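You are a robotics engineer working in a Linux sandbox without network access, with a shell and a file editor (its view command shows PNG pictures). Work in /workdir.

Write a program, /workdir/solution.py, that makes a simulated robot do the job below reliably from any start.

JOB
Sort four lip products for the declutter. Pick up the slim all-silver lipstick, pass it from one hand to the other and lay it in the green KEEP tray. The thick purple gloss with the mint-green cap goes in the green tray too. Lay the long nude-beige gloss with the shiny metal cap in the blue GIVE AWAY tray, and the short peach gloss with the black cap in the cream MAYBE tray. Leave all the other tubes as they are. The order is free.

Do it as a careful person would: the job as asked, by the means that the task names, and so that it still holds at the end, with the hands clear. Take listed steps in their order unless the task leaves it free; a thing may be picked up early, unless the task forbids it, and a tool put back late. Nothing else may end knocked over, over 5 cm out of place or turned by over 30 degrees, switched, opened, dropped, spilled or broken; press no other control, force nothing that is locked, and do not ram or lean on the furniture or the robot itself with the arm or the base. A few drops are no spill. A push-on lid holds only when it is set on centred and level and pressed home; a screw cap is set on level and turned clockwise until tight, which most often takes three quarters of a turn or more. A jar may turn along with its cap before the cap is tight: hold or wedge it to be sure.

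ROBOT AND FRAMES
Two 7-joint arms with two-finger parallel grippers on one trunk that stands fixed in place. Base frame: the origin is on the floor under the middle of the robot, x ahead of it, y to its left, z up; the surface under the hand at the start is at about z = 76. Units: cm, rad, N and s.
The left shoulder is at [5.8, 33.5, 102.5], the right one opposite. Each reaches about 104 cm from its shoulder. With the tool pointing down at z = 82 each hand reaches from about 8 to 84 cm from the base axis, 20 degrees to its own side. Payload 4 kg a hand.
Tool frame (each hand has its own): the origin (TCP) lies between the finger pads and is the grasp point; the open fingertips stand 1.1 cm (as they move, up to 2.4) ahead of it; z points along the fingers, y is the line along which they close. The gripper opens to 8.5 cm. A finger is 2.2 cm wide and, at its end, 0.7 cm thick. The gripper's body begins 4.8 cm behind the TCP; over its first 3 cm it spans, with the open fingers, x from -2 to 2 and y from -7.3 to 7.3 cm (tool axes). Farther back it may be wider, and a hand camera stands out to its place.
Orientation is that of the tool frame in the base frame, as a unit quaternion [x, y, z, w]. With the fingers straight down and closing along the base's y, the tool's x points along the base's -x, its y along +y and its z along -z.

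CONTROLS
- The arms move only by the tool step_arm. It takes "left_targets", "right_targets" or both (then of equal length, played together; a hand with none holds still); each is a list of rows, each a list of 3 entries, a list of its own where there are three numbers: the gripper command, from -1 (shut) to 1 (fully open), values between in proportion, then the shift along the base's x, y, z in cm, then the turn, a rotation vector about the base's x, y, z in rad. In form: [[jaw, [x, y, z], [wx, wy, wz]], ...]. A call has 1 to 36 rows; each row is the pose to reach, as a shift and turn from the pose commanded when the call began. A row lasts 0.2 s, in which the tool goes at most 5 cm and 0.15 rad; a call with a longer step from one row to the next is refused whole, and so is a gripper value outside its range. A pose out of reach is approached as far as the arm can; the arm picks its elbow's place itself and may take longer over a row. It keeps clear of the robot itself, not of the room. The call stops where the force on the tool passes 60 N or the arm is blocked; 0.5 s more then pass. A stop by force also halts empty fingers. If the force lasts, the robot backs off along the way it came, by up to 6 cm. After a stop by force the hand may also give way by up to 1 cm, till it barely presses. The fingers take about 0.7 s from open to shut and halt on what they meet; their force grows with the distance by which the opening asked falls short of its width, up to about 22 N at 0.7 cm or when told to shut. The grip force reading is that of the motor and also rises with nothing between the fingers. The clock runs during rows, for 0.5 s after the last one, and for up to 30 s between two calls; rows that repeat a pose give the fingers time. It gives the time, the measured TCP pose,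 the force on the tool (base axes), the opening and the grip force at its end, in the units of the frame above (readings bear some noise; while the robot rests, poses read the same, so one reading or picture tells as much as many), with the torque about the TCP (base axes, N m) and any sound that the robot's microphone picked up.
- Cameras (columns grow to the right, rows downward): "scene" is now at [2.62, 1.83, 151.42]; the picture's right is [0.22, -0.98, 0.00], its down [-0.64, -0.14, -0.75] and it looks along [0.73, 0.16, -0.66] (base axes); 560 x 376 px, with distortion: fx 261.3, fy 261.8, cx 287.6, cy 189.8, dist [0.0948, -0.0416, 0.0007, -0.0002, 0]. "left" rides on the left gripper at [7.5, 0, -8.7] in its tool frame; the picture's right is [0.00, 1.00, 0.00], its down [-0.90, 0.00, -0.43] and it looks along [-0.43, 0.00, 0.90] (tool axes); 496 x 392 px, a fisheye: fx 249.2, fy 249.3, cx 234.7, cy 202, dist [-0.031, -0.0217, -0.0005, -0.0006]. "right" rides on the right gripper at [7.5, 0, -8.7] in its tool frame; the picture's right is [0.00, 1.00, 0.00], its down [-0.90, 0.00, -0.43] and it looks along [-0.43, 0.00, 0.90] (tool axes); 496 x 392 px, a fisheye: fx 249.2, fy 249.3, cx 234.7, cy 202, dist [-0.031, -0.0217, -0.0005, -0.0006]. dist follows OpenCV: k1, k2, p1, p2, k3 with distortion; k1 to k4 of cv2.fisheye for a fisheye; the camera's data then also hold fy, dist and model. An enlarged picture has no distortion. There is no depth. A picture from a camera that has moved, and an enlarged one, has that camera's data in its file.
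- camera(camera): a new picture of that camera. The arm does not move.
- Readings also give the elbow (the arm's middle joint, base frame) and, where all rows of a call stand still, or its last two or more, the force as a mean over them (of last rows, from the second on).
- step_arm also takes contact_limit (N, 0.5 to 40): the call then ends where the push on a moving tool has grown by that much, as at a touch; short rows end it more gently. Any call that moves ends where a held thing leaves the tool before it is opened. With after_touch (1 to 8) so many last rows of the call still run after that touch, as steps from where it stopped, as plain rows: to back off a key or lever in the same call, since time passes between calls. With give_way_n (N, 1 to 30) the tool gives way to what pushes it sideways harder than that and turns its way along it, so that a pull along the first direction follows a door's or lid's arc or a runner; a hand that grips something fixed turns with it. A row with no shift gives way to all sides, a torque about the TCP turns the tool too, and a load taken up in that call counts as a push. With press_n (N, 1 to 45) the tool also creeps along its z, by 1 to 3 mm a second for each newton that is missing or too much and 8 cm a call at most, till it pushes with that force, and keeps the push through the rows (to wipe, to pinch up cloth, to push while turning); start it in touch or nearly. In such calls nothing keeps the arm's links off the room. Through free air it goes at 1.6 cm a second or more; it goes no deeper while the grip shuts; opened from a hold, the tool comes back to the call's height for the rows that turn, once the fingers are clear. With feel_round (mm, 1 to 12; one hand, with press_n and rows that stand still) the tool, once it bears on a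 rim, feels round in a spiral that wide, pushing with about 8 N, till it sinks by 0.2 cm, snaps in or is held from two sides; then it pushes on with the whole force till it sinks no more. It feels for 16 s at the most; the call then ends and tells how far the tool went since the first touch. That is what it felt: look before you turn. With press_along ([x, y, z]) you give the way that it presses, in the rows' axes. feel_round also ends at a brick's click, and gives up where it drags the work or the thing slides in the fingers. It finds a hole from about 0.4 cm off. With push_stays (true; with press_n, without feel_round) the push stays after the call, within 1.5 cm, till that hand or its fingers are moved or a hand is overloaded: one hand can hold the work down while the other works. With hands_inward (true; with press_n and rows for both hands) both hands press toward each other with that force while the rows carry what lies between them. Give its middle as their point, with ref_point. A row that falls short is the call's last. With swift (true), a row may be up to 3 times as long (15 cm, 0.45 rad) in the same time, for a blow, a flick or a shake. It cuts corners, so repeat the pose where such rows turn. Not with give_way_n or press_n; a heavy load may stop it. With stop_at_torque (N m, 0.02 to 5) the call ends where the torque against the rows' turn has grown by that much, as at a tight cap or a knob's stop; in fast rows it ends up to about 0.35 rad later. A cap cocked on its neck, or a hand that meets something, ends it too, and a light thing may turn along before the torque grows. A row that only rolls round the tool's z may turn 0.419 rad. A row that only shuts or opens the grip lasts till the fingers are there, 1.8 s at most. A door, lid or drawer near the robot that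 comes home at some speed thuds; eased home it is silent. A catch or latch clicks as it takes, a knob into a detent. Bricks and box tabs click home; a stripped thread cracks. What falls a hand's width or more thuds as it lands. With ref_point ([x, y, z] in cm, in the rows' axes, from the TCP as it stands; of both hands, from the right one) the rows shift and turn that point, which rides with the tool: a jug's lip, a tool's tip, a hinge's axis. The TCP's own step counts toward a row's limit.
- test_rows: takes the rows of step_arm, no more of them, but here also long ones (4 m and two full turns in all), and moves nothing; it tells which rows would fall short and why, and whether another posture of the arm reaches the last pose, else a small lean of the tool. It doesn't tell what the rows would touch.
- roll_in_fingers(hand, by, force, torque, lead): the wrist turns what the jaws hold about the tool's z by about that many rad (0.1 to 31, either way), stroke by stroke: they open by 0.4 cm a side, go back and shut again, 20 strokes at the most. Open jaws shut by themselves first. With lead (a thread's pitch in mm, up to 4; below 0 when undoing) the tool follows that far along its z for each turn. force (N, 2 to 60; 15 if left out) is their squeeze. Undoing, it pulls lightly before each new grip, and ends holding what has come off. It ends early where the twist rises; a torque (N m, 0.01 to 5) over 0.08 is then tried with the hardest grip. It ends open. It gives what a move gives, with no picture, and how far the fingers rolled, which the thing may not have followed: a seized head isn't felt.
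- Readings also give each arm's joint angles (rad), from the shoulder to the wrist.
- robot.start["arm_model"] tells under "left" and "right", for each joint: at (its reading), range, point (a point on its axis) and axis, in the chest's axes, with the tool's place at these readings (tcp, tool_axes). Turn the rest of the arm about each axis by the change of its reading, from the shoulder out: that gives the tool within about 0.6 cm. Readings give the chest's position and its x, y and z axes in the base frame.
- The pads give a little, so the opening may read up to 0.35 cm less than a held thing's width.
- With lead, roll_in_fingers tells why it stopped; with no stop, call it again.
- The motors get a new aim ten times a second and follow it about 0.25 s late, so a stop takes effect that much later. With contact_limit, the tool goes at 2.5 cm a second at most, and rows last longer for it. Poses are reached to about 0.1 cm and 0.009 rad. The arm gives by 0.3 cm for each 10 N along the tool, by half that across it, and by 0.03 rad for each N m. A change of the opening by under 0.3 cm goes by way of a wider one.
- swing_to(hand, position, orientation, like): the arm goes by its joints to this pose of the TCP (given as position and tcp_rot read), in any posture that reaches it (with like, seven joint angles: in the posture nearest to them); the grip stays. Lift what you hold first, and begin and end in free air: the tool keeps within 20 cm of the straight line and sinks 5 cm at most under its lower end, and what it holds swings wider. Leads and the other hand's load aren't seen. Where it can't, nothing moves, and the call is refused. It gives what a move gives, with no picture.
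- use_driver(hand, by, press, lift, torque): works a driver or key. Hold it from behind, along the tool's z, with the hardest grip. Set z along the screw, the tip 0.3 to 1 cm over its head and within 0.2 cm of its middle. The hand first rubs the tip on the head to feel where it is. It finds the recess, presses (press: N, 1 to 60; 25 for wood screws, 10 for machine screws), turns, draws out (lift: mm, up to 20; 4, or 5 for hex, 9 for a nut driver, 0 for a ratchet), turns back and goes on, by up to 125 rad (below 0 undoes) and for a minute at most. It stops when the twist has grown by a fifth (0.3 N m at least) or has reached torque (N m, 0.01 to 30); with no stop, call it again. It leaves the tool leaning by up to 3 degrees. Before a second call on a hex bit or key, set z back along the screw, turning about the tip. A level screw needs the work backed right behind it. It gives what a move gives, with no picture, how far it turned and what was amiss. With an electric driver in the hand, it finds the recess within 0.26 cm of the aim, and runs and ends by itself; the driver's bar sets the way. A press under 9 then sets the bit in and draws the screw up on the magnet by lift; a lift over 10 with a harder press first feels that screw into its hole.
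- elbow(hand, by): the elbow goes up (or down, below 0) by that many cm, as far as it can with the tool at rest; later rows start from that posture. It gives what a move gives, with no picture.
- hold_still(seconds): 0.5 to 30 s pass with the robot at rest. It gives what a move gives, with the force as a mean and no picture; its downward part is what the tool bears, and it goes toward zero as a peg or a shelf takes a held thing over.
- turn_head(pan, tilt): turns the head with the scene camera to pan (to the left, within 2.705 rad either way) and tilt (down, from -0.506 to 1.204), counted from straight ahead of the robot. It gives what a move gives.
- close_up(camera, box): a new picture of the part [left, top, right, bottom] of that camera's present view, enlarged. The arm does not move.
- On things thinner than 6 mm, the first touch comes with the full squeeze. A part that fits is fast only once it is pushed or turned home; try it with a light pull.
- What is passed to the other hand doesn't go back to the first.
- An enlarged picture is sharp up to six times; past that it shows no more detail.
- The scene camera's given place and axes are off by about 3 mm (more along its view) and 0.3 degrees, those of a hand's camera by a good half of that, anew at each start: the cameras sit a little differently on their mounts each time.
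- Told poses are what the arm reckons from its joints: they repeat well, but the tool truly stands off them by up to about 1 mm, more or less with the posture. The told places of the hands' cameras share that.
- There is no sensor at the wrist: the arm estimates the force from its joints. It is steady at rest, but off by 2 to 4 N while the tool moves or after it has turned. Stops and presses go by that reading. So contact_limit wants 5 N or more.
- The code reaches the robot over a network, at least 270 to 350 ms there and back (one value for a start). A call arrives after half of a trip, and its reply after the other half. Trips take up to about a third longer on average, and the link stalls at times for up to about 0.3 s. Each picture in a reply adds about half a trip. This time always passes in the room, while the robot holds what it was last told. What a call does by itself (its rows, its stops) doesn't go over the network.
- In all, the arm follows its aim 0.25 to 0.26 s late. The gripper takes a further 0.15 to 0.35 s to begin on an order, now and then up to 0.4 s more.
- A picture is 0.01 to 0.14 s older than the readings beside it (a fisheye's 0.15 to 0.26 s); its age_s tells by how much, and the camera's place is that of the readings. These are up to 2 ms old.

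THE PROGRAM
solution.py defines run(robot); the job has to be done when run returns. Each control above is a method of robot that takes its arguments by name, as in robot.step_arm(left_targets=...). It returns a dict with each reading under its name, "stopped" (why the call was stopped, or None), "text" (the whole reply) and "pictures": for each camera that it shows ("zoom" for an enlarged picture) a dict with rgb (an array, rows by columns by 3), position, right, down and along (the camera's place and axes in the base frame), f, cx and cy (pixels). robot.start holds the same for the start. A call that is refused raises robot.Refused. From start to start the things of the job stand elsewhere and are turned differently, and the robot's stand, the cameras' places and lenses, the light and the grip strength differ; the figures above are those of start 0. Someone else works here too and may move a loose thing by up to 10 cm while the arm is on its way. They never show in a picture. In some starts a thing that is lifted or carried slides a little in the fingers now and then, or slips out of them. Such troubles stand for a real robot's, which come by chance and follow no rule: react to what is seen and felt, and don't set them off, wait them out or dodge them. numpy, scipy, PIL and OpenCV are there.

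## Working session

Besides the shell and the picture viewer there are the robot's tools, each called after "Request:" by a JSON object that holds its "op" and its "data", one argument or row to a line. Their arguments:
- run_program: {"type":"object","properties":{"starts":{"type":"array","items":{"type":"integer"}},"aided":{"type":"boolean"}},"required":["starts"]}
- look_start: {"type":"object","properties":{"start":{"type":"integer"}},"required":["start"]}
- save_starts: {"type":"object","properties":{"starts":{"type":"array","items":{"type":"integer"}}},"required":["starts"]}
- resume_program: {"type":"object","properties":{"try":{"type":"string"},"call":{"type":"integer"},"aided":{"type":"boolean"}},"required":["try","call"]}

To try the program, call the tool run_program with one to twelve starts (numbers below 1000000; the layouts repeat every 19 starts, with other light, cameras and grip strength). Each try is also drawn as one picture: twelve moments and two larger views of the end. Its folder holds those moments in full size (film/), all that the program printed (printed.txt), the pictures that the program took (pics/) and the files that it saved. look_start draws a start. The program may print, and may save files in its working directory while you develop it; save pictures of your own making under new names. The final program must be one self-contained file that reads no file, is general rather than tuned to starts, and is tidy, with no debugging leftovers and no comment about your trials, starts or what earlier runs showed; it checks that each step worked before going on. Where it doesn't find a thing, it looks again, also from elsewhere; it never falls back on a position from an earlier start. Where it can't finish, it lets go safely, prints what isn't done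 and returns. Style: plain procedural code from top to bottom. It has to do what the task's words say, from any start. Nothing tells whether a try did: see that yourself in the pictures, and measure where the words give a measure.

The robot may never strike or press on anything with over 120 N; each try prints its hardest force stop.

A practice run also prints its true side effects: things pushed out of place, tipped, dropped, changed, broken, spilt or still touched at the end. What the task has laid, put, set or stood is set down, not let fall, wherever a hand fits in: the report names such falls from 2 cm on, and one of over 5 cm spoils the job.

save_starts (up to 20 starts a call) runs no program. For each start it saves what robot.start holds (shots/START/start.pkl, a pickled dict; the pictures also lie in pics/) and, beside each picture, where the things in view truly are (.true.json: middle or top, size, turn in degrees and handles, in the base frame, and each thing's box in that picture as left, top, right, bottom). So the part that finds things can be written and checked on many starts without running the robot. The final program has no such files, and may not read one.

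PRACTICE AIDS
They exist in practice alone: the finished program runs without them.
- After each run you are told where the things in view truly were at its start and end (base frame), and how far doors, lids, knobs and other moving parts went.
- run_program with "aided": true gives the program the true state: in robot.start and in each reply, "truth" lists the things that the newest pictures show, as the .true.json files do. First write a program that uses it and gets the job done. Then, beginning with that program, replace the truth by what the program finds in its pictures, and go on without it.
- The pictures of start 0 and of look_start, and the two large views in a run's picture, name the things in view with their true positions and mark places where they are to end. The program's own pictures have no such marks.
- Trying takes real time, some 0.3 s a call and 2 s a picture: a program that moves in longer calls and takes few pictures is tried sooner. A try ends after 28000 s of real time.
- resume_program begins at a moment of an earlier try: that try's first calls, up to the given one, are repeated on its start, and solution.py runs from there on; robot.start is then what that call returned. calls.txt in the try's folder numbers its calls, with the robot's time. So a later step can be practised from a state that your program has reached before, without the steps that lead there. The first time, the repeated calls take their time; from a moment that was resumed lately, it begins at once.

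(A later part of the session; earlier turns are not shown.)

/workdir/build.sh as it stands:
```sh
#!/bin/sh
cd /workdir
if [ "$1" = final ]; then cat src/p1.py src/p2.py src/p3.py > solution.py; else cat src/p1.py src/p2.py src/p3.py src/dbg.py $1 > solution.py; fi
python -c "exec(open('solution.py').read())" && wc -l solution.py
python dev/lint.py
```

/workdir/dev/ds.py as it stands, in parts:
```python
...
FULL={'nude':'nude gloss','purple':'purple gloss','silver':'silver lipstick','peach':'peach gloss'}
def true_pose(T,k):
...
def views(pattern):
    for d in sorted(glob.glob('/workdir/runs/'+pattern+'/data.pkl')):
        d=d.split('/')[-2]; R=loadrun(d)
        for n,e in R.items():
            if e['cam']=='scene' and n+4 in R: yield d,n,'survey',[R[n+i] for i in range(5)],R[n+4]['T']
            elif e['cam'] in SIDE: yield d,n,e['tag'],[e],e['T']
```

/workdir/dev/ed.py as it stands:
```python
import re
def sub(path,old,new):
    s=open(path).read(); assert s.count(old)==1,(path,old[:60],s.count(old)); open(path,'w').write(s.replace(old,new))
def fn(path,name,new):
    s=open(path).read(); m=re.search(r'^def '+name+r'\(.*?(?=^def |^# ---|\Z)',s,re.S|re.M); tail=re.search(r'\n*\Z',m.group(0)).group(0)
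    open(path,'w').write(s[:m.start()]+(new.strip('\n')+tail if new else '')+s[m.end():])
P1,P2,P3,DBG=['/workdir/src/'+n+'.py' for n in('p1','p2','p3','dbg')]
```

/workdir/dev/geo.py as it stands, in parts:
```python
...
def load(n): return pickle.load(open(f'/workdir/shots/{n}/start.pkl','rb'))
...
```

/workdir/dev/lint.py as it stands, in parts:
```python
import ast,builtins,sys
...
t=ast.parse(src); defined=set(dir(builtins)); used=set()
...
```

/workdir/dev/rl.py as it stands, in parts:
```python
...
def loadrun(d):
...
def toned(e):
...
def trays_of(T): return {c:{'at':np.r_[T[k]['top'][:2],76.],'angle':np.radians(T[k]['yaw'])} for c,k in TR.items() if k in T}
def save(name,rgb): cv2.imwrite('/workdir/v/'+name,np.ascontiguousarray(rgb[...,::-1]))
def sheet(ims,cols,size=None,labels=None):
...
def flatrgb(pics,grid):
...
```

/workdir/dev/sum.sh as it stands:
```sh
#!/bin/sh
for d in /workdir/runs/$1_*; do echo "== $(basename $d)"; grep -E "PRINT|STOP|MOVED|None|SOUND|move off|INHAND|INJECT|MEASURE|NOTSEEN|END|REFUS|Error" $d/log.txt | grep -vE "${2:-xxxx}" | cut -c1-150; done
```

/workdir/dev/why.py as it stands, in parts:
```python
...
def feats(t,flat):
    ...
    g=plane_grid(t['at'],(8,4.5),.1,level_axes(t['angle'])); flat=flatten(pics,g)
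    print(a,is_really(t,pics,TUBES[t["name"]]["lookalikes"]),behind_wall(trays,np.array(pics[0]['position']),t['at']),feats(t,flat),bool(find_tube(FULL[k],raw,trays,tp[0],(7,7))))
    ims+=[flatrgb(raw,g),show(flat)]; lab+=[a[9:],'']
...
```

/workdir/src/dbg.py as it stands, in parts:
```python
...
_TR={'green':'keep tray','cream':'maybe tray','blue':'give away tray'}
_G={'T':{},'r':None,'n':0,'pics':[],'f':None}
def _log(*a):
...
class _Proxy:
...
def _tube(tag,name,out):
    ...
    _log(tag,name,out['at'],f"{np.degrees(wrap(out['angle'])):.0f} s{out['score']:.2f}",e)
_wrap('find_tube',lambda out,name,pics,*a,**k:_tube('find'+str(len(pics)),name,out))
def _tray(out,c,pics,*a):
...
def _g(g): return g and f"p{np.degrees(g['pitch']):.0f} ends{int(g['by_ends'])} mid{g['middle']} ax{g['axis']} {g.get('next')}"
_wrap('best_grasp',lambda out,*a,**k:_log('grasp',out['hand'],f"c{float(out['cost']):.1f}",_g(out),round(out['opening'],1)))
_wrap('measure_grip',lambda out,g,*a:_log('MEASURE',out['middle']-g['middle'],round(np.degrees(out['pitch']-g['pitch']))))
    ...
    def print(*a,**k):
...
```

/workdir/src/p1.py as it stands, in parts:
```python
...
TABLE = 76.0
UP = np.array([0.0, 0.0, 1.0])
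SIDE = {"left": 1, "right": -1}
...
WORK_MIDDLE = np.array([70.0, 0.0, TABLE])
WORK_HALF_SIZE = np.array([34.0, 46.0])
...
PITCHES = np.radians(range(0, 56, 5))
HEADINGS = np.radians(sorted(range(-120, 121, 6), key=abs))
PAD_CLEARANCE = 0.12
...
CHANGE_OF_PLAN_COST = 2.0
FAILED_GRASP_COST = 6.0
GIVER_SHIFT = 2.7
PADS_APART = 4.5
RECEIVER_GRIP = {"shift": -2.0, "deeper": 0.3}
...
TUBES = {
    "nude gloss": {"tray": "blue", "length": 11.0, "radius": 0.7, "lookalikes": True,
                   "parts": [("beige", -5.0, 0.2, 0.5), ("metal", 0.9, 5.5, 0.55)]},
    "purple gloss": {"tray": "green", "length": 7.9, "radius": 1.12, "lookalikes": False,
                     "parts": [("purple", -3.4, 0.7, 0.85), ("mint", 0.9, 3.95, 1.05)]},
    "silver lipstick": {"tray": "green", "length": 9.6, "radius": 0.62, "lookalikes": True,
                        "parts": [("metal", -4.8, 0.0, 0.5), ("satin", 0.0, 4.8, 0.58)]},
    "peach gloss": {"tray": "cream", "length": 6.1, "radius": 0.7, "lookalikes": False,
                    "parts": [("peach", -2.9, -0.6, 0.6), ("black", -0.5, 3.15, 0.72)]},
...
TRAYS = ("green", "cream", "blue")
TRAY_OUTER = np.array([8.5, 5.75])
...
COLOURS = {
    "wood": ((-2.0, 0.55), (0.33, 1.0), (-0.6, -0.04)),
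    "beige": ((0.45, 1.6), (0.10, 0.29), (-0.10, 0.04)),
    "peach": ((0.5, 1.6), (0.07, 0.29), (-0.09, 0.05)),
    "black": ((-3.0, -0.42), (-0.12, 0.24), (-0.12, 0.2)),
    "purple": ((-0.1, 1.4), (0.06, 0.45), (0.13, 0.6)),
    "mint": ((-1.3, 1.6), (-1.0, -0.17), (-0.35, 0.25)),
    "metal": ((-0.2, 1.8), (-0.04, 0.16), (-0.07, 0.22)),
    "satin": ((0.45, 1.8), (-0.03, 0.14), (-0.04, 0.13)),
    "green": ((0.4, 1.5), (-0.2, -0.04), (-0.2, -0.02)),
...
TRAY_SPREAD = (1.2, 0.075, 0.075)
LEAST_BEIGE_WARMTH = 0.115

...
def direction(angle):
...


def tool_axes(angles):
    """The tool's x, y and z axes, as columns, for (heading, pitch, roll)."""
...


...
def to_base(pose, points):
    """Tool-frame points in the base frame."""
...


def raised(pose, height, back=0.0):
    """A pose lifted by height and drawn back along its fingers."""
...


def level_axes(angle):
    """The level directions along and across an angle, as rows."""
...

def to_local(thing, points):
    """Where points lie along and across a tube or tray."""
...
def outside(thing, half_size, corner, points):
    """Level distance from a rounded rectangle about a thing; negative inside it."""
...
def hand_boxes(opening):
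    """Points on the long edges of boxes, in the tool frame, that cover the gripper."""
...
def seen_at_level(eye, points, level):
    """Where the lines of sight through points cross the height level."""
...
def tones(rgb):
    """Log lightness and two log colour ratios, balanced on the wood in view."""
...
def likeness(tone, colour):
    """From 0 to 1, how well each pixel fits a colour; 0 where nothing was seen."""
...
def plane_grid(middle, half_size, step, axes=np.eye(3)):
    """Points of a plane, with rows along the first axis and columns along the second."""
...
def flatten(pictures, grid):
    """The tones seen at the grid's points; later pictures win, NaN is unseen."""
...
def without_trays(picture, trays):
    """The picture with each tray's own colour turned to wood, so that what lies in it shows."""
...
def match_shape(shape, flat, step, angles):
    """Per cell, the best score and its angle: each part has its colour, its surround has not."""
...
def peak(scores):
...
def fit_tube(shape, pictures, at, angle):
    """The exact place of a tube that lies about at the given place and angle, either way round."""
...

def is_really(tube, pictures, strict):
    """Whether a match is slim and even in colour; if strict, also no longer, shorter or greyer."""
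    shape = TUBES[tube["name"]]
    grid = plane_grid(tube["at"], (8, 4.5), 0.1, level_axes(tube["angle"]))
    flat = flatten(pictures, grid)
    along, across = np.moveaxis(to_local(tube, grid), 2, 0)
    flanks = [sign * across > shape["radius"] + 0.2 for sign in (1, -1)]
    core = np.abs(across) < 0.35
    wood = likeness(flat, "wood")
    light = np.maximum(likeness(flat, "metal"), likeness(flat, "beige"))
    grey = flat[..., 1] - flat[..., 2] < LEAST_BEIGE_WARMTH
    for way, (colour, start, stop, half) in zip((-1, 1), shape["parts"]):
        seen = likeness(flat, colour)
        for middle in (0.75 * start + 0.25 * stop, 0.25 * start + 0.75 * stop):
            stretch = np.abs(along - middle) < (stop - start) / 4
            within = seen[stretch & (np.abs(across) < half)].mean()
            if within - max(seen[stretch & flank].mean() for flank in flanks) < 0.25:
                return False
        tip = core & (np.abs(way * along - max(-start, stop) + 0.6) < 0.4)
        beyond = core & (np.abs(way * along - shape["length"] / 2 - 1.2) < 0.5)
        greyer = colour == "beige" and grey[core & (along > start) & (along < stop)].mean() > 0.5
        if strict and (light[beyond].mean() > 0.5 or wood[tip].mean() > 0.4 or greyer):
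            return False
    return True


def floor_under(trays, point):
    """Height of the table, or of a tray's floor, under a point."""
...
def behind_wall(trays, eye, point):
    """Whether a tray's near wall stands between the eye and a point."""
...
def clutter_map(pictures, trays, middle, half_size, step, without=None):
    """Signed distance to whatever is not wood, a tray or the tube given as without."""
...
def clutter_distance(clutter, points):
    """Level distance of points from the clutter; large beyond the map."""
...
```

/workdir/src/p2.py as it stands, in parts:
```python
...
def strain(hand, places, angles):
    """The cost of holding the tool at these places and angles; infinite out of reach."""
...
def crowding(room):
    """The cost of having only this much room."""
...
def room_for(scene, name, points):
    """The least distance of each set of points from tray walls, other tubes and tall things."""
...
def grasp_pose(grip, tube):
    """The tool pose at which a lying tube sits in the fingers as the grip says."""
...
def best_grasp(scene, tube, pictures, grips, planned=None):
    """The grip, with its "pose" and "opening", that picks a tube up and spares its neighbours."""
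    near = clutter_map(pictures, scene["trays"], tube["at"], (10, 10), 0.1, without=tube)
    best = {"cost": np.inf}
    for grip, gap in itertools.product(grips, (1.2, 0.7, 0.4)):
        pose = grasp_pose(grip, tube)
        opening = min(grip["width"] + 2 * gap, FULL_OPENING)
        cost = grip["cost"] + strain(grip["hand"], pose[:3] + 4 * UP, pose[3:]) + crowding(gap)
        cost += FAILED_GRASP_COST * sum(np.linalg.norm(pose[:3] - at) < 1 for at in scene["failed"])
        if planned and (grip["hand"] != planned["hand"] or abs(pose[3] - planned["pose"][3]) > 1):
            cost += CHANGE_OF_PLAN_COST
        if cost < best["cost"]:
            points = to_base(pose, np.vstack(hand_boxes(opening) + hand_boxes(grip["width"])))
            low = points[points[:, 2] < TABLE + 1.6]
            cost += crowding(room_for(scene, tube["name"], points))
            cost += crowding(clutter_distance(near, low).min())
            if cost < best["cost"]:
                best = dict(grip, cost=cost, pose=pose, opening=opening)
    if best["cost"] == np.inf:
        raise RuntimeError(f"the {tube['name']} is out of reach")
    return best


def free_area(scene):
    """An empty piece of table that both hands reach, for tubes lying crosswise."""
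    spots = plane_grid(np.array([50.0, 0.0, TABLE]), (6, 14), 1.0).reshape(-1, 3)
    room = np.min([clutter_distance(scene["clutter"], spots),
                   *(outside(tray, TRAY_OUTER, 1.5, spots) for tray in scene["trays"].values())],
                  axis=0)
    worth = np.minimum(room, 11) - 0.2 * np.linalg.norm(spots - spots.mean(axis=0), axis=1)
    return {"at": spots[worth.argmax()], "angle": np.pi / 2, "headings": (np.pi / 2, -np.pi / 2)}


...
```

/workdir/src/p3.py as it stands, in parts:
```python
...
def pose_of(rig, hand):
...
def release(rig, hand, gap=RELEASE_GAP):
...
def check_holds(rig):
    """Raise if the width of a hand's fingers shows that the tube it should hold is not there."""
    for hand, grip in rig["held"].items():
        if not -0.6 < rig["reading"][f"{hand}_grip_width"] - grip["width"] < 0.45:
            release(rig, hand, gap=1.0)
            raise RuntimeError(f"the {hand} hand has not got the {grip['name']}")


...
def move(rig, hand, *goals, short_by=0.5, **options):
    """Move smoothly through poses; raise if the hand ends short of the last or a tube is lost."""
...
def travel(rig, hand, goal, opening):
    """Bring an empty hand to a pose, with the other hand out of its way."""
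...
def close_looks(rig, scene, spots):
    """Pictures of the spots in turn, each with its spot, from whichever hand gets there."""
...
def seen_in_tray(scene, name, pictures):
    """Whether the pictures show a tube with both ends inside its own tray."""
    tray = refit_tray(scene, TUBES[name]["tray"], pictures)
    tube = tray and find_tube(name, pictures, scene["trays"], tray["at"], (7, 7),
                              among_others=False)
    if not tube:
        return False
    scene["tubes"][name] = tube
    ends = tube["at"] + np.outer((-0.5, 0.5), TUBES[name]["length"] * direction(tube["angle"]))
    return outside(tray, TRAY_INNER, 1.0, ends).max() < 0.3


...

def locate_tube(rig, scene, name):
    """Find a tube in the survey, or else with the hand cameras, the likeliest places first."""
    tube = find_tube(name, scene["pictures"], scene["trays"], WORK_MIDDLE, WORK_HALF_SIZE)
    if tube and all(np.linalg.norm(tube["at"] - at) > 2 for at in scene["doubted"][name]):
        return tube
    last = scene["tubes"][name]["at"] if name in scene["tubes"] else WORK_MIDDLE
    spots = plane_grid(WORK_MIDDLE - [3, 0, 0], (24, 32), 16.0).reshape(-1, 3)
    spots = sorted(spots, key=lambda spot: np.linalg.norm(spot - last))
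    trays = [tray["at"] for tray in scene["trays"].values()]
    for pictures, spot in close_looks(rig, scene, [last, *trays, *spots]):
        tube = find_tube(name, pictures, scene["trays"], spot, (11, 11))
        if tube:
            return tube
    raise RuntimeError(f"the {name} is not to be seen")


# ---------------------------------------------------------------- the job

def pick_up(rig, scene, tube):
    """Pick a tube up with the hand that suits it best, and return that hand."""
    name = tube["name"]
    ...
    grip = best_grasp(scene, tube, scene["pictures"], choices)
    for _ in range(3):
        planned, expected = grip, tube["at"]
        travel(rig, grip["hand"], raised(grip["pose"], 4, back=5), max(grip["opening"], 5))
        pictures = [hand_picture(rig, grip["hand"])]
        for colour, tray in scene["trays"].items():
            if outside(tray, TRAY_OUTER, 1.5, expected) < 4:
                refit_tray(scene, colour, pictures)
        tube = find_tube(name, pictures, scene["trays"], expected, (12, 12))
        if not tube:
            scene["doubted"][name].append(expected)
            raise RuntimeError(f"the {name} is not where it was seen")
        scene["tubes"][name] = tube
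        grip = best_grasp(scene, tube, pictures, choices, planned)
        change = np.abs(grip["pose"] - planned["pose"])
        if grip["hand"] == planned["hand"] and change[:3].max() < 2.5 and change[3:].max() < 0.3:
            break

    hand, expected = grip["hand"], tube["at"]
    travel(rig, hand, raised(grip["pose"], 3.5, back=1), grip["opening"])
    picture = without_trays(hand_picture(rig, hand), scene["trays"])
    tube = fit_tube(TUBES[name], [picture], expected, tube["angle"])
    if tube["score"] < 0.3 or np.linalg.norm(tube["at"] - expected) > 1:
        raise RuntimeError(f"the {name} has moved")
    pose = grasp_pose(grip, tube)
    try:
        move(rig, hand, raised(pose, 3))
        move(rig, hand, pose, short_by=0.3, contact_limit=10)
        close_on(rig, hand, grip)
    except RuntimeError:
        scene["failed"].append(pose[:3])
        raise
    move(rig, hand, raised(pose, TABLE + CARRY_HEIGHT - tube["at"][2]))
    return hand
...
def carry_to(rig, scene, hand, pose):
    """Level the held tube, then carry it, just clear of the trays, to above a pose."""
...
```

View /workdir/v/a.png

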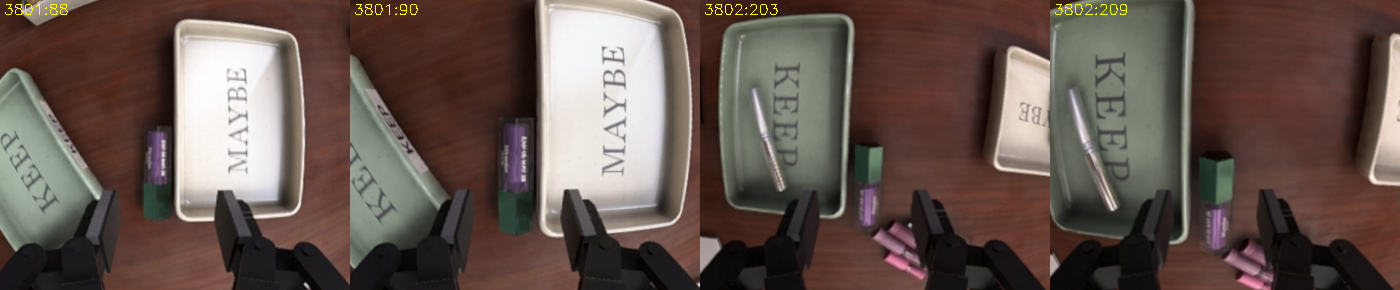

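```bash
cd /workdir/dev && cat > e21.py <<'EOF'
from ed import *
sub(P1,'FAILED_GRASP_COST = 6.0\n','FAILED_GRASP_COST = 6.0\nWALLED_IN_COST = 20.0\n')
fn(P1,'find_tube','''
def find_tube(scene, name, pictures, middle, half_size, among_others=True):
    """The named tube, if it lies in the level area about middle; else None."""
    shape, trays = TUBES[name], scene["trays"]
    pictures = [without_trays(picture, trays) for picture in pictures]
    eye = np.asarray(pictures[0]["position"])
    grid = plane_grid(np.append(middle[:2], TABLE + shape["radius"]), np.add(half_size, 5), 0.25)
    scores, angles = match_shape(shape, flatten(pictures, grid), 0.25, np.radians(range(0, 360, 6)))
    scores *= (np.abs(grid - middle)[..., :2] < half_size).all(axis=2)
    strict = among_others and shape["lookalikes"]
    best, least = None, 0.65 if strict else 0.42
    for _ in range(12):
        cell = peak(scores)
        if scores[cell] < 0.8 * least:
            break
        level = floor_under(trays, grid[cell]) + shape["radius"]
        tube = fit_tube(shape, pictures, seen_at_level(eye, grid[cell], level), angles[cell])
        tube["name"] = name
        is_other = any(outside(scene["tubes"][other], (3, 1.5), 0, tube["at"]) < 0
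                       for other in scene["done"] - {name})
        if (tube["score"] > least and not is_other and not behind_wall(trays, eye, tube["at"])
                and is_really(tube, pictures, strict)):
            best, least = tube, tube["score"]
        scores[outside({"at": grid[cell], "angle": angles[cell]}, (5, 1.2), 0, grid) < 0] = 0
    return best
''')
sub(P2,'''            cost += crowding(room_for(scene, tube["name"], points))
            cost += crowding(clutter_distance(near, low).min())
            if cost < best["cost"]:
                best = dict(grip, cost=cost, pose=pose, opening=opening)
''','''            room = room_for(scene, tube["name"], points)
            cost += crowding(room) + crowding(clutter_distance(near, low).min())
            cost += WALLED_IN_COST * (room < 0.1)
            if cost < best["cost"]:
                best = dict(grip, cost=cost, pose=pose, opening=opening, walled_in=room < 0.1)
''')
sub(P2,'''def free_area(''','''def best_push(scene, hand, tube, pictures):
    """The poses through which shut fingers push a tube, by one end, away from a wall."""
    length, radius = TUBES[tube["name"]]["length"], TUBES[tube["name"]]["radius"]
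    near = clutter_map(pictures, scene["trays"], tube["at"], (12, 12), 0.1, without=tube)
    fingers = np.vstack(hand_boxes(0))

    def room(points):
        low = points[points[:, 2] < TABLE + 1.6]
        return min(room_for(scene, tube["name"], points), clutter_distance(near, low).min())

    best = (np.inf, None)
    for way, side in itertools.product((1, -1), repeat=2):
        ahead, away = level_axes(tube["angle"]) * [[way], [side]]
        rear, front = tube["at"] - length / 2 * ahead, tube["at"] + length / 2 * ahead
        track = rear + np.array([[-0.9, 0.3], [0.3, 0.3], [2.0, 2.3], [3.7, 4.3]]) @ [ahead, away]
        outcome = (crowding(room(np.linspace(track[2], track[3], 6)) / 3)
                   + 5 * (room(np.linspace(front, front + 3 * ahead, 6)) < 0))
        for angles in itertools.product(HEADINGS, PITCHES, [0]):
            body = fingers @ tool_axes(angles).T
            bottom = body[:, 2].min()
            tips = body[body[:, 2] < bottom + 2 * radius]
            leading = tips[np.argmax(tips @ (ahead - 0.15 * away))]
            places = track - [*leading[:2], bottom + radius - 2 * PAD_CLEARANCE]
            cost = outcome + angles[1] + strain(hand, places + 2 * UP, angles).max()
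            if cost < best[0]:
                cost += crowding(room((places[:, None] + body).reshape(-1, 3)))
                if cost < best[0]:
                    best = (cost, [np.append(place, angles) for place in places])
    if best[1] is None:
        raise RuntimeError(f"there is no way to get at the {tube['name']}")
    return best[1]


def free_area(''')
sub(P3,'''grip["width"] < 0.45:''','''grip["width"] < 0.3:''')
sub(P3,'''find_tube(name, pictures, scene["trays"], tray["at"], (7, 7),
                              among_others=False)''','''find_tube(scene, name, pictures, tray["at"], (7, 7), among_others=False)''')
fn(P3,'locate_tube','''
def locate_tube(rig, scene, name):
    """Find a tube in the survey, or else with the hand cameras, the likeliest places first.

    A sighting in the survey is believed only once, in case it is a false one.
    """
    tube = find_tube(scene, name, scene["pictures"], WORK_MIDDLE, WORK_HALF_SIZE)
    if tube and all(np.linalg.norm(tube["at"] - at) > 2 for at in scene["sightings"][name]):
        scene["sightings"][name].append(tube["at"])
        return tube
    last = scene["tubes"][name]["at"] if name in scene["tubes"] else WORK_MIDDLE
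    spots = plane_grid(WORK_MIDDLE - [3, 0, 0], (24, 32), 16.0).reshape(-1, 3)
    spots = sorted(spots, key=lambda spot: np.linalg.norm(spot - last))
    likely = [thing["at"] for thing in (tube, *scene["trays"].values()) if thing]
    for pictures, spot in close_looks(rig, scene, [last, *likely, *spots]):
        tube = find_tube(scene, name, pictures, spot, (11, 11))
        if tube:
            return tube
    raise RuntimeError(f"the {name} is not to be seen")
''')
sub(P3,'''        tube = find_tube(name, pictures, scene["trays"], expected, (12, 12))
        if not tube:
            scene["doubted"][name].append(expected)
''','''        tube = find_tube(scene, name, pictures, expected, (12, 12))
        if not tube:
''')
sub(P3,'''    hand, expected = grip["hand"], tube["at"]
''','''    hand, expected = grip["hand"], tube["at"]
    if grip["walled_in"]:
        poses = best_push(scene, hand, tube, pictures)
        travel(rig, hand, raised(poses[0], 4), 0)
        move(rig, hand, *poses, contact_limit=10)
        move(rig, hand, raised(poses[-1], 4))
        raise RuntimeError(f"the {name} had to be pushed clear first")
''')
sub(P3,'"doubted"','"sightings"')
sub(DBG,"lambda out,name,pics,*a,**k:_tube(","lambda out,scene,name,pics,*a,**k:_tube(")
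sub(DBG,"round(out['opening'],1)))","round(out['opening'],1),'WALLED'*int(out['walled_in'])))\n_wrap('best_push',lambda out,*a:_log('PUSH',out[0][:3],out[-1][:3],np.degrees(out[0][3:])))")
sub('/workdir/dev/why.py',"find_tube(FULL[k],raw,trays,tp[0],(7,7))","find_tube({'trays':trays,'done':set()},FULL[k],raw,tp[0],(7,7))")
EOF
python e21.py; cat ds.py; cat > t20.py <<'EOF'
from ds import *
import warnings,pickle,os; warnings.simplefilter('ignore')
SETS={'old':{}, 'new':{"metal": ((-0.2, 1.8), (-0.06, 0.16), (-0.07, 0.27)),"satin": ((0.45, 1.8), (-0.06, 0.14), (-0.04, 0.16))}}
OLD=dict(COLOURS); rows=[]
ds=sorted(os.path.basename(d) for d in glob.glob('/workdir/runs/01[36]_*')+glob.glob('/workdir/runs/012_*'))
for d in ds:
    R=loadrun(d); sv=[n for n in R if R[n]['cam']=='scene' and n+4 in R and 'survey' in R[n]['tag']][:9:2]; hc=[n for n in R if R[n]['cam'] in SIDE and ('pick_up' in R[n]['tag'] or 'close_looks' in R[n]['tag'])][:24:2]
    for n in sv+hc:
        es=[R[n]] if n in hc else [R[n+i] for i in range(5)]; T=es[-1]['T']; trays=trays_of(T); pics=[without_trays(toned(e),trays) for e in es]
        mid,hs=(WORK_MIDDLE,WORK_HALF_SIZE) if n in sv else (to_base(pose_of({'reading':es[0]['r']},es[0]['cam']),6*UP),(12,12))
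        for k in ('silver','nude'):
            sh=TUBES[FULL[k]]; tp=true_pose(T,k); op=true_pose(T,'nude' if k=='silver' else 'silver')
            if tp is None or op is None: continue
            grid=plane_grid(np.append(mid[:2],TABLE+sh['radius']),np.add(hs,5),.25); flat=flatten(pics,grid); eye=np.array(pics[0]['position'])
            for s in SETS:
                COLOURS.update(OLD); COLOURS.update(SETS[s])
                sc,an=match_shape(sh,flat,.25,np.radians(range(0,360,6))); sc*=(abs(grid-mid)[...,:2]<hs).all(2)
                for _ in range(6):
                    c=peak(sc)
                    if sc[c]<.45: break
                    t=fit_tube(sh,pics,seen_at_level(eye,grid[c],floor_under(trays,grid[c])+sh['radius']),an[c]); t['name']=FULL[k]
                    kind='true' if np.linalg.norm(t['at']-tp[0])<2 else 'other' if np.linalg.norm(t['at']-op[0])<3 else 'false'
                    rows.append((s,k,kind,d,n+4*(n in sv),n in sv,t['score'],is_really(t,pics,True) and not behind_wall(trays,eye,t['at']),t['at']))
                    sc[outside({'at':grid[c],'angle':an[c]},(5,1.2),0,grid)<0]=0
pickle.dump(rows,open('rows.pkl','wb'))
for s in SETS:
  for k in ('silver','nude'):
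    for kind in ('true','other','false'):
        r=sorted([x for x in rows if x[:3]==(s,k,kind) and x[7]],key=lambda x:-x[6])
        print(s,k,kind,len(r),'>.65:',sum(x[6]>.65 for x in r),'' if kind=='true' else [(x[3][:3]+x[3][9:],x[4],round(x[6],2),x[8][:2].round().tolist()) for x in r[:3]])
EOF
time python t20.py | sed 's/np.float64//g'
```

```text
from rl import *
import os
OBJ={'nude':('nude lip gloss',1.58,' wand'),'purple':('orchid shimmer lip gloss',1.13,' wand'),'silver':('slim cherry lipstick',2.45,' cap'),'peach':('peach mini lip gloss',1.35,' wand'),'pearl':('pearl lip oil',1.15,' wand'),'clear':('clear lip gloss',1.55,' wand'),'coral':('coral lip gloss',1.55,' wand')}
FULL={'nude':'nude gloss','purple':'purple gloss','silver':'silver lipstick','peach':'peach gloss'}
def true_pose(T,k):
    if k=='brush':
        t=T.get('makeup brush')
        return t and (np.r_[(t['centre']-3.4*direction(np.radians(t['yaw'])))[:2],76.7],np.radians(t['yaw']))
    n,off,suf=OBJ[k]; t=T.get(n); w=T.get(n+suf)
    if not t or 'yaw' not in t: return None
    a=np.radians(t['yaw']+90)
    if w and np.linalg.norm(np.subtract(w['centre'],t['centre']))<5.2 and np.subtract(w['centre'],t['centre'])@direction(a)<0: a+=np.pi
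    return np.array(t['centre'])+off*direction(a),a
def views(pattern):
    for d in sorted(glob.glob('/workdir/runs/'+pattern+'/data.pkl')):
        d=d.split('/')[-2]; R=loadrun(d)
        for n,e in R.items():
            if e['cam']=='scene' and n+4 in R: yield d,n,'survey',[R[n+i] for i in range(5)],R[n+4]['T']
            elif e['cam'] in SIDE: yield d,n,e['tag'],[e],e['T']
Still running in the background as job /tmp/bash_jobs.1000/6a8ad774dbb4 (pid 4451).
```

```bash
tail -12 /tmp/bash_jobs.1000/6a8ad774dbb4/stdout; tail -5 /tmp/bash_jobs.1000/6a8ad774dbb4/stderr
```

```text
old silver true 131 >.65: 128 
old silver other 18 >.65: 7 [('0133813', 127, (0.77), [84.0, -25.0]), ('0133813', 172, (0.77), [84.0, -25.0]), ('0121915', 99, (0.74), [73.0, -32.0])]
old silver false 6 >.65: 2 [('0121909', 49, (0.8), [81.0, 4.0]), ('0163801', 68, (0.71), [60.0, -12.0]), ('0133801', 134, (0.64), [60.0, -12.0])]
old nude true 117 >.65: 111 
old nude other 2 >.65: 1 [('0133801', 116, (0.8), [62.0, 2.0]), ('0163805', 33, (0.6), [62.0, -2.0])]
old nude false 7 >.65: 7 [('0133805', 69, (0.93), [91.0, -21.0]), ('0133805', 129, (0.93), [91.0, -21.0]), ('0133805', 37, (0.93), [91.0, -21.0])]
new silver true 141 >.65: 134 
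new silver other 41 >.65: 13 [('0133813', 127, (0.78), [84.0, -25.0]), ('0133813', 172, (0.77), [84.0, -24.0]), ('0121915', 99, (0.75), [73.0, -32.0])]
new silver false 11 >.65: 2 [('0121909', 49, (0.8), [81.0, 4.0]), ('0133813', 54, (0.65), [66.0, -22.0]), ('0163813', 33, (0.64), [65.0, -22.0])]
new nude true 117 >.65: 117 
new nude other 2 >.65: 1 [('0133801', 116, (0.8), [62.0, 2.0]), ('0163805', 33, (0.6), [62.0, -2.0])]
new nude false 8 >.65: 7 [('0133805', 69, (0.94), [91.0, -21.0]), ('0133805', 129, (0.94), [91.0, -21.0]), ('0133805', 37, (0.93), [91.0, -21.0])]

real	16m23.723s
user	16m15.363s
sys	0m2.512s
```

```bash
cd /workdir/dev && cat > t21.py <<'EOF'
from why import *
import pickle
rows=[x for x in pickle.load(open('rows.pkl','rb')) if x[0]=='old' and x[7] and x[2]!='true' and x[6]>.62]
seen=set(); ims=[];lab=[]
for s,k,kind,d,n,sv,score,_,at in sorted(rows,key=lambda x:-x[6]):
    if (k,kind,d) in seen: continue
    seen.add((k,kind,d)); R=loadrun(d); es=[R[n-4+i] for i in range(5)] if sv else [R[n]]
    trays=trays_of(es[-1]['T']); raw=[toned(e) for e in es]; pics=[without_trays(p,trays) for p in raw]
    t=max((fit_tube(TUBES[FULL[k]],pics,at,a) for a in np.radians(range(0,180,12))),key=lambda t:t['score']); t['name']=FULL[k]
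    g=plane_grid(t['at'],(8,4.5),.1,level_axes(t['angle'])); flat=flatten(pics,g)
    print(k,kind,d,n,sv,feats(t,flat)[:7],round(np.linalg.norm(at-pics[0]['position']))); ims+=[flatrgb(raw,g)]; lab+=[f'{k} {d[9:]}:{n}']
save('a.png',sheet(ims,9,(164,290),lab))
EOF
python t21.py
```

```text
nude false 013_start3805 69 True [ 0.94  0.94  0.14 -0.01  0.89  0.    0.03] 117
nude false 016_start3805 130 True [ 0.9   0.81  0.2  -0.01  0.66  0.02  0.04] 114
nude other 013_start3801 116 False [ 0.8   0.84  0.1  -0.04  1.11  0.06 -0.04] 28
silver false 012_start1909 49 False [ 0.8   1.16  0.01 -0.02  1.17  0.01 -0.01] 23
silver other 013_start3813 127 True [0.77 0.61 0.04 0.04 0.81 0.15 0.02] 113
silver other 012_start1915 99 True [0.75 0.85 0.01 0.06 0.86 0.16 0.02] 107
silver false 016_start3801 68 False [ 0.71  0.72  0.1  -0.03  0.96 -0.05  0.  ] 24
silver other 016_start3813 144 True [0.7  0.67 0.03 0.05 0.72 0.17 0.02] 113
silver other 013_start3810 146 False [ 0.65  0.71  0.04 -0.02  0.83  0.2  -0.02] 23
silver false 013_start3801 134 False [ 0.64  0.77  0.09 -0.04  0.96 -0.06  0.  ] 20
silver false 013_start3813 86 False [ 0.64  0.76  0.06 -0.01  0.98 -0.04 -0.  ] 22
```

View /workdir/v/a.png

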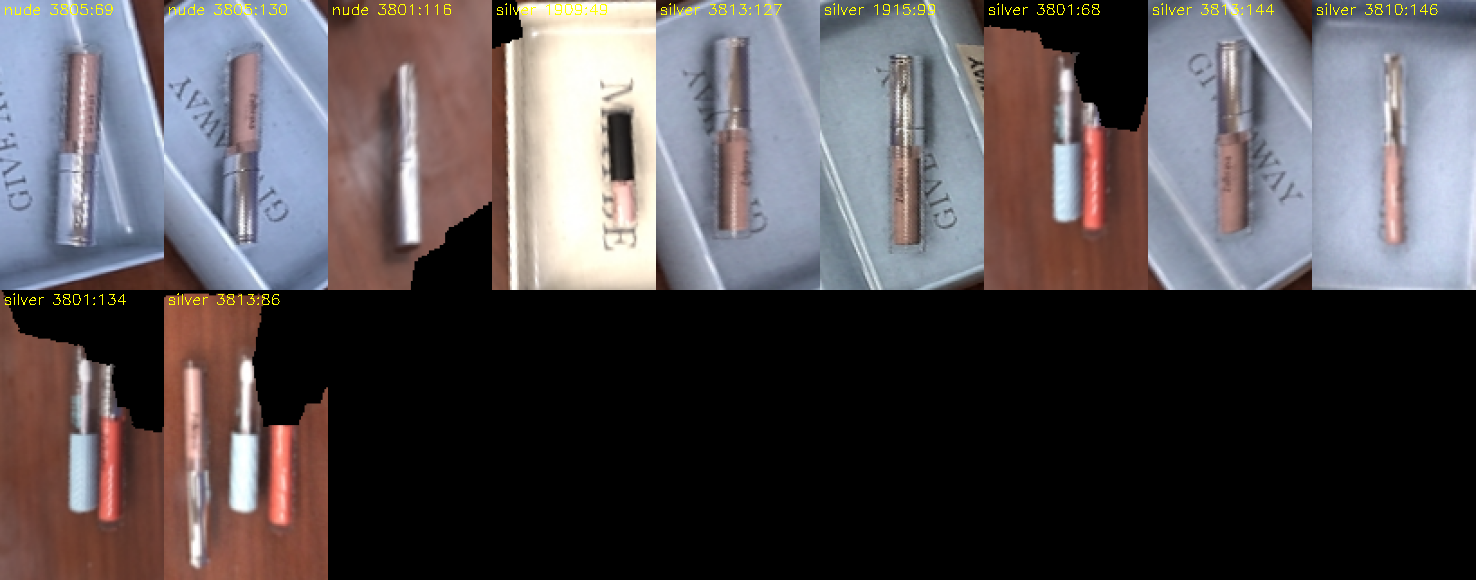

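```bash
cd /workdir/dev && cat > t22.py <<'EOF'
from why import *
import pickle
from multiprocessing import Pool
def job(d):
  out=[]
  for d,n,tag,es,T in views(d):
    if not any(w in tag for w in('survey','pick_up','close_looks')) or n>200: continue
    trays=trays_of(T); pics=None
    for k,as_ in (('silver','silver'),('nude','nude'),('silver','nude'),('nude','silver'),('clear','silver'),('pearl','nude'),('pearl','silver'),('clear','nude')):
        tp=true_pose(T,k)
        if tp is None or tp[0][2]>77.3 or (len(es)==1 and np.linalg.norm(tp[0]-es[0]['pic']['position'])>29) or (len(es)>1 and n%3): continue
        pics=pics or [without_trays(toned(e),trays) for e in es]
        t=max((fit_tube(TUBES[FULL[as_]],pics,tp[0]+s*direction(tp[1]+np.pi/2),tp[1]) for s in((-.6,.6) if len(es)>1 else (0,))),key=lambda t:t['score']); t['name']=FULL[as_]
        if t['score']>.5: out.append((k,as_,d,n,len(es),tp[0][2]>76.95,is_really(t,pics,True),feats(t,flatten(pics,plane_grid(t['at'],(8,4.5),.1,level_axes(t['angle']))))))
  return out
if __name__=='__main__':
    cv2.setNumThreads(0)
    COLOURS.update({"metal": ((-0.2, 1.8), (-0.06, 0.16), (-0.07, 0.27)),"satin": ((0.45, 1.8), (-0.06, 0.14), (-0.04, 0.16))})
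    with Pool(2) as p: rows=sum(p.map(job,sorted(os.path.basename(d) for d in glob.glob('/workdir/runs/01[012356]_*')),1),[])
    pickle.dump(rows,open('rows2.pkl','wb'))
EOF
cat > t23.py <<'EOF'
import pickle,numpy as np
np.set_printoptions(precision=3,suppress=True,linewidth=200)
rows=pickle.load(open('rows2.pkl','rb'))
for key in sorted({r[:2] for r in rows},key=lambda k:k[::-1]):
  for tray in (0,1):
    r=[x for x in rows if x[:2]==key and x[5]==tray and x[7][0]>.6]
    if r:
        F=np.array([x[7] for x in r]); ok=np.array([x[6] for x in r]); q=[0,1,5,50,95,99,100]
        print(key,tray,len(r),'pass',(ok&(F[:,0]>.65)).sum(),'dRG',np.percentile(F[:,2]-F[:,5],q),'RG0',np.percentile(F[:,2],[0,1,99,100]))
EOF
time timeout 570 python t22.py && python t23.py
```

```text
('nude', 'nude') 0 106 pass 106 dRG [0.146 0.148 0.158 0.185 0.203 0.214 0.215] RG0 [0.163 0.169 0.269 0.279]
('nude', 'nude') 1 137 pass 129 dRG [0.111 0.118 0.144 0.181 0.201 0.211 0.213] RG0 [0.15  0.152 0.278 0.283]
('pearl', 'nude') 0 2 pass 0 dRG [0.016 0.017 0.017 0.024 0.03  0.031 0.031] RG0 [0.138 0.138 0.149 0.149]
('silver', 'nude') 0 216 pass 12 dRG [0.015 0.016 0.026 0.058 0.079 0.088 0.096] RG0 [0.051 0.052 0.129 0.131]
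('silver', 'nude') 1 3 pass 0 dRG [0.068 0.068 0.068 0.07  0.084 0.085 0.085] RG0 [0.089 0.089 0.096 0.096]
('clear', 'silver') 0 46 pass 6 dRG [0.062 0.066 0.081 0.13  0.169 0.177 0.18 ] RG0 [0.03  0.032 0.109 0.112]
('nude', 'silver') 0 3 pass 0 dRG [0.154 0.154 0.154 0.155 0.16  0.161 0.161] RG0 [0.164 0.164 0.165 0.165]
('nude', 'silver') 1 39 pass 17 dRG [-0.187 -0.186 -0.185 -0.149  0.172  0.177  0.18 ] RG0 [-0.007 -0.007  0.177  0.181]
('pearl', 'silver') 0 75 pass 1 dRG [-0.026 -0.026 -0.025 -0.011 -0.004 -0.001  0.002] RG0 [0.075 0.076 0.122 0.127]
('silver', 'silver') 0 338 pass 330 dRG [-0.032  0.007  0.018  0.045  0.072  0.083  0.1  ] RG0 [-0.015 -0.006  0.125  0.13 ]
('silver', 'silver') 1 56 pass 51 dRG [-0.042 -0.038  0.011  0.05   0.077  0.085  0.094] RG0 [-0.051 -0.045  0.098  0.111]
real	7m5.249s
user	13m41.558s
sys	0m6.156s
```

```bash
cd /workdir/dev && python - <<'EOF'
import pickle,numpy as np
np.set_printoptions(precision=2,suppress=True,linewidth=200)
rows=pickle.load(open('rows2.pkl','rb'))
for x in rows:
    if x[0] in('clear','pearl') and x[6] and x[7][0]>.6 and abs(x[7][2]-x[7][5])<.105: print(x[0],x[2],x[3],x[4],x[7][:7])
for key in (('silver','silver'),('clear','silver'),('pearl','silver')):
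    F=np.array([x[7] for x in rows if x[:2]==key and x[7][0]>.6 and not x[5]])
    print(key); print(np.percentile(F[:,:7],[0,2,50,98,100],axis=0))
EOF
python -c "
import json,glob
seen={}
for f in glob.glob('/workdir/shots/*/pics/*.true.json')[:20]:
    d=json.load(open(f))
    for t in (d if isinstance(d,list) else d.get('things',[])):
        if any(w in t['name'] for w in('pearl','clear','cherry')): seen[t['name']]=t.get('size')
print(seen)"
```

```text
clear 013_start3810 80 1 [ 0.74  0.79  0.06 -0.03  0.94 -0.04 -0.01]
pearl 013_start3813 131 1 [ 0.65  0.22  0.12 -0.01  0.89  0.12 -0.05]
clear 015_start120004 10 1 [ 0.65  0.83  0.03 -0.    0.94 -0.05 -0.  ]
clear 015_start120004 12 1 [ 0.65  0.78  0.06 -0.02  0.88 -0.01 -0.03]
pearl 015_start120004 113 1 [ 0.64  1.1   0.1  -0.06  0.9   0.1  -0.02]
pearl 016_start3813 148 1 [ 0.65  0.25  0.12 -0.02  0.88  0.12 -0.05]
('silver', 'silver')
[[ 0.61  0.17 -0.01 -0.05  0.48 -0.06 -0.05]
 [ 0.64  0.22 -0.01 -0.05  0.56 -0.05 -0.04]
 [ 0.85  0.74  0.07  0.02  0.94  0.03  0.03]
 [ 0.97  1.03  0.12  0.09  1.18  0.07  0.09]
 [ 0.98  1.29  0.13  0.24  1.25  0.09  0.15]]
('clear', 'silver')
[[ 0.6   0.62  0.03 -0.05  0.79 -0.09 -0.03]
 [ 0.6   0.65  0.03 -0.05  0.85 -0.09 -0.03]
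 [ 0.7   0.8   0.08 -0.03  0.95 -0.05  0.  ]
 [ 0.77  0.87  0.11 -0.    1.04 -0.01  0.04]
 [ 0.78  0.88  0.11  0.02  1.07  0.01  0.04]]
('pearl', 'silver')
[[ 0.6   0.22  0.07 -0.06  0.87  0.08 -0.05]
 [ 0.61  0.24  0.08 -0.03  0.87  0.09 -0.05]
 [ 0.63  0.56  0.09 -0.01  1.02  0.1  -0.03]
 [ 0.67  0.75  0.12  0.02  1.1   0.13  0.  ]
 [ 0.67  1.1   0.13  0.02  1.11  0.13  0.01]]
{'slim cherry lipstick': [1.2, 1.2, 4.7], 'clear lip gloss wand': [1.4, 1.4, 8.1], 'clear lip gloss': [1.4, 1.4, 5.6], 'pearl lip oil': [1.9, 1.9, 5.3]}
```

```bash
cd /workdir/dev && python - <<'EOF'
from ed import *
sub(P1,'''    "metal": ((-0.2, 1.8), (-0.04, 0.16), (-0.07, 0.22)),
    "satin": ((0.45, 1.8), (-0.03, 0.14), (-0.04, 0.13)),''','''    "metal": ((-0.2, 1.8), (-0.06, 0.16), (-0.07, 0.27)),
    "satin": ((0.45, 1.8), (-0.045, 0.13), (-0.04, 0.16)),''')
sub(P1,'LEAST_BEIGE_WARMTH = 0.115','TWO_TONE_STEP = 0.1')
fn(P1,'is_really','''
def is_really(tube, pictures, strict):
    """Whether a match is slim and even in colour; if strict, also right in length and tones."""
    shape = TUBES[tube["name"]]
    grid = plane_grid(tube["at"], (8, 4.5), 0.1, level_axes(tube["angle"]))
    flat = flatten(pictures, grid)
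    along, across = np.moveaxis(to_local(tube, grid), 2, 0)
    flanks = [sign * across > shape["radius"] + 0.2 for sign in (1, -1)]
    core = np.abs(across) < 0.35
    wood = likeness(flat, "wood")
    light = np.maximum(likeness(flat, "metal"), likeness(flat, "beige"))
    redness = []
    for way, (colour, start, stop, half) in zip((-1, 1), shape["parts"]):
        seen = likeness(flat, colour)
        for middle in (0.75 * start + 0.25 * stop, 0.25 * start + 0.75 * stop):
            stretch = np.abs(along - middle) < (stop - start) / 4
            within = seen[stretch & (np.abs(across) < half)].mean()
            if within - max(seen[stretch & flank].mean() for flank in flanks) < 0.25:
                return False
        tip = core & (np.abs(way * along - max(-start, stop) + 0.6) < 0.4)
        beyond = core & (np.abs(way * along - shape["length"] / 2 - 1.2) < 0.5)
        if strict and (light[beyond].mean() > 0.5 or wood[tip].mean() > 0.4):
            return False
        redness.append(np.nanmedian(flat[core & (along > start) & (along < stop), 1]))
    return not strict or (np.ptp(redness) > TWO_TONE_STEP) == shape["two_tone"]
''')
sub(P1,'''"radius": 0.7, "lookalikes": True,
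                   "parts"''','''"radius": 0.7,
                   "lookalikes": True, "two_tone": True,
                   "parts"''')
sub(P1,'''"radius": 0.62, "lookalikes": True,
                        "parts"''','''"radius": 0.62,
                        "lookalikes": True, "two_tone": False,
                        "parts"''')
EOF
cat > ../src/inject2.py <<'EOF'

_I={'n':set(),'rng':np.random.default_rng(int(_tm.time()*1000)%100000)}
_li=lay_in_tray
def lay_in_tray(rig,scene,hand):
    g=rig['held'][hand]; r=_I['rng']; sh=TUBES[g['name']]
    if g['name'] not in _I['n']:
        _I['n'].add(g['name'])
        for _ in range(300):
            c=r.choice(TRAYS); T=_G['T'][_TR[c]]; k=r.integers(4); a=np.radians(T['yaw'])+k*np.pi/2; inner=c!=sh['tray'] and r.random()<.25
            at=np.r_[T['top'][:2],TABLE+3.4+sh['radius']]+direction(a)*(TRAY_OUTER[k%2]+(-.5-sh['radius'] if inner else sh['radius']-.05))+direction(a+np.pi/2)*r.uniform(-2,2)
            p=grasp_pose(g,{'at':at,'angle':a+r.choice([1,-1])*np.pi/2})
            if strain(hand,p[:3],p[3:])<1 and room_for(scene,g['name'],to_base(p,np.vstack(hand_boxes(4))))>.3 and clutter_distance(scene['clutter'],at)>3 and not (inner and k%2==0 and sh['length']>9):
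                move(rig,hand,raised(pose_of(rig,hand),2)); carry_to(rig,scene,hand,p); move(rig,hand,p); _log('INJECT wall',g['name'],c,'inner' if inner else 'outer',at)
                release(rig,hand); move(rig,hand,raised(p,3)); raise RuntimeError('injected')
    return _li(rig,scene,hand)
EOF
cd .. && ./build.sh src/inject2.py && sed -i 's/INJECT|/INJECT|PUSH|/' dev/sum.sh
```

```text
1253 solution.py
undefined set() unused set() long []
```

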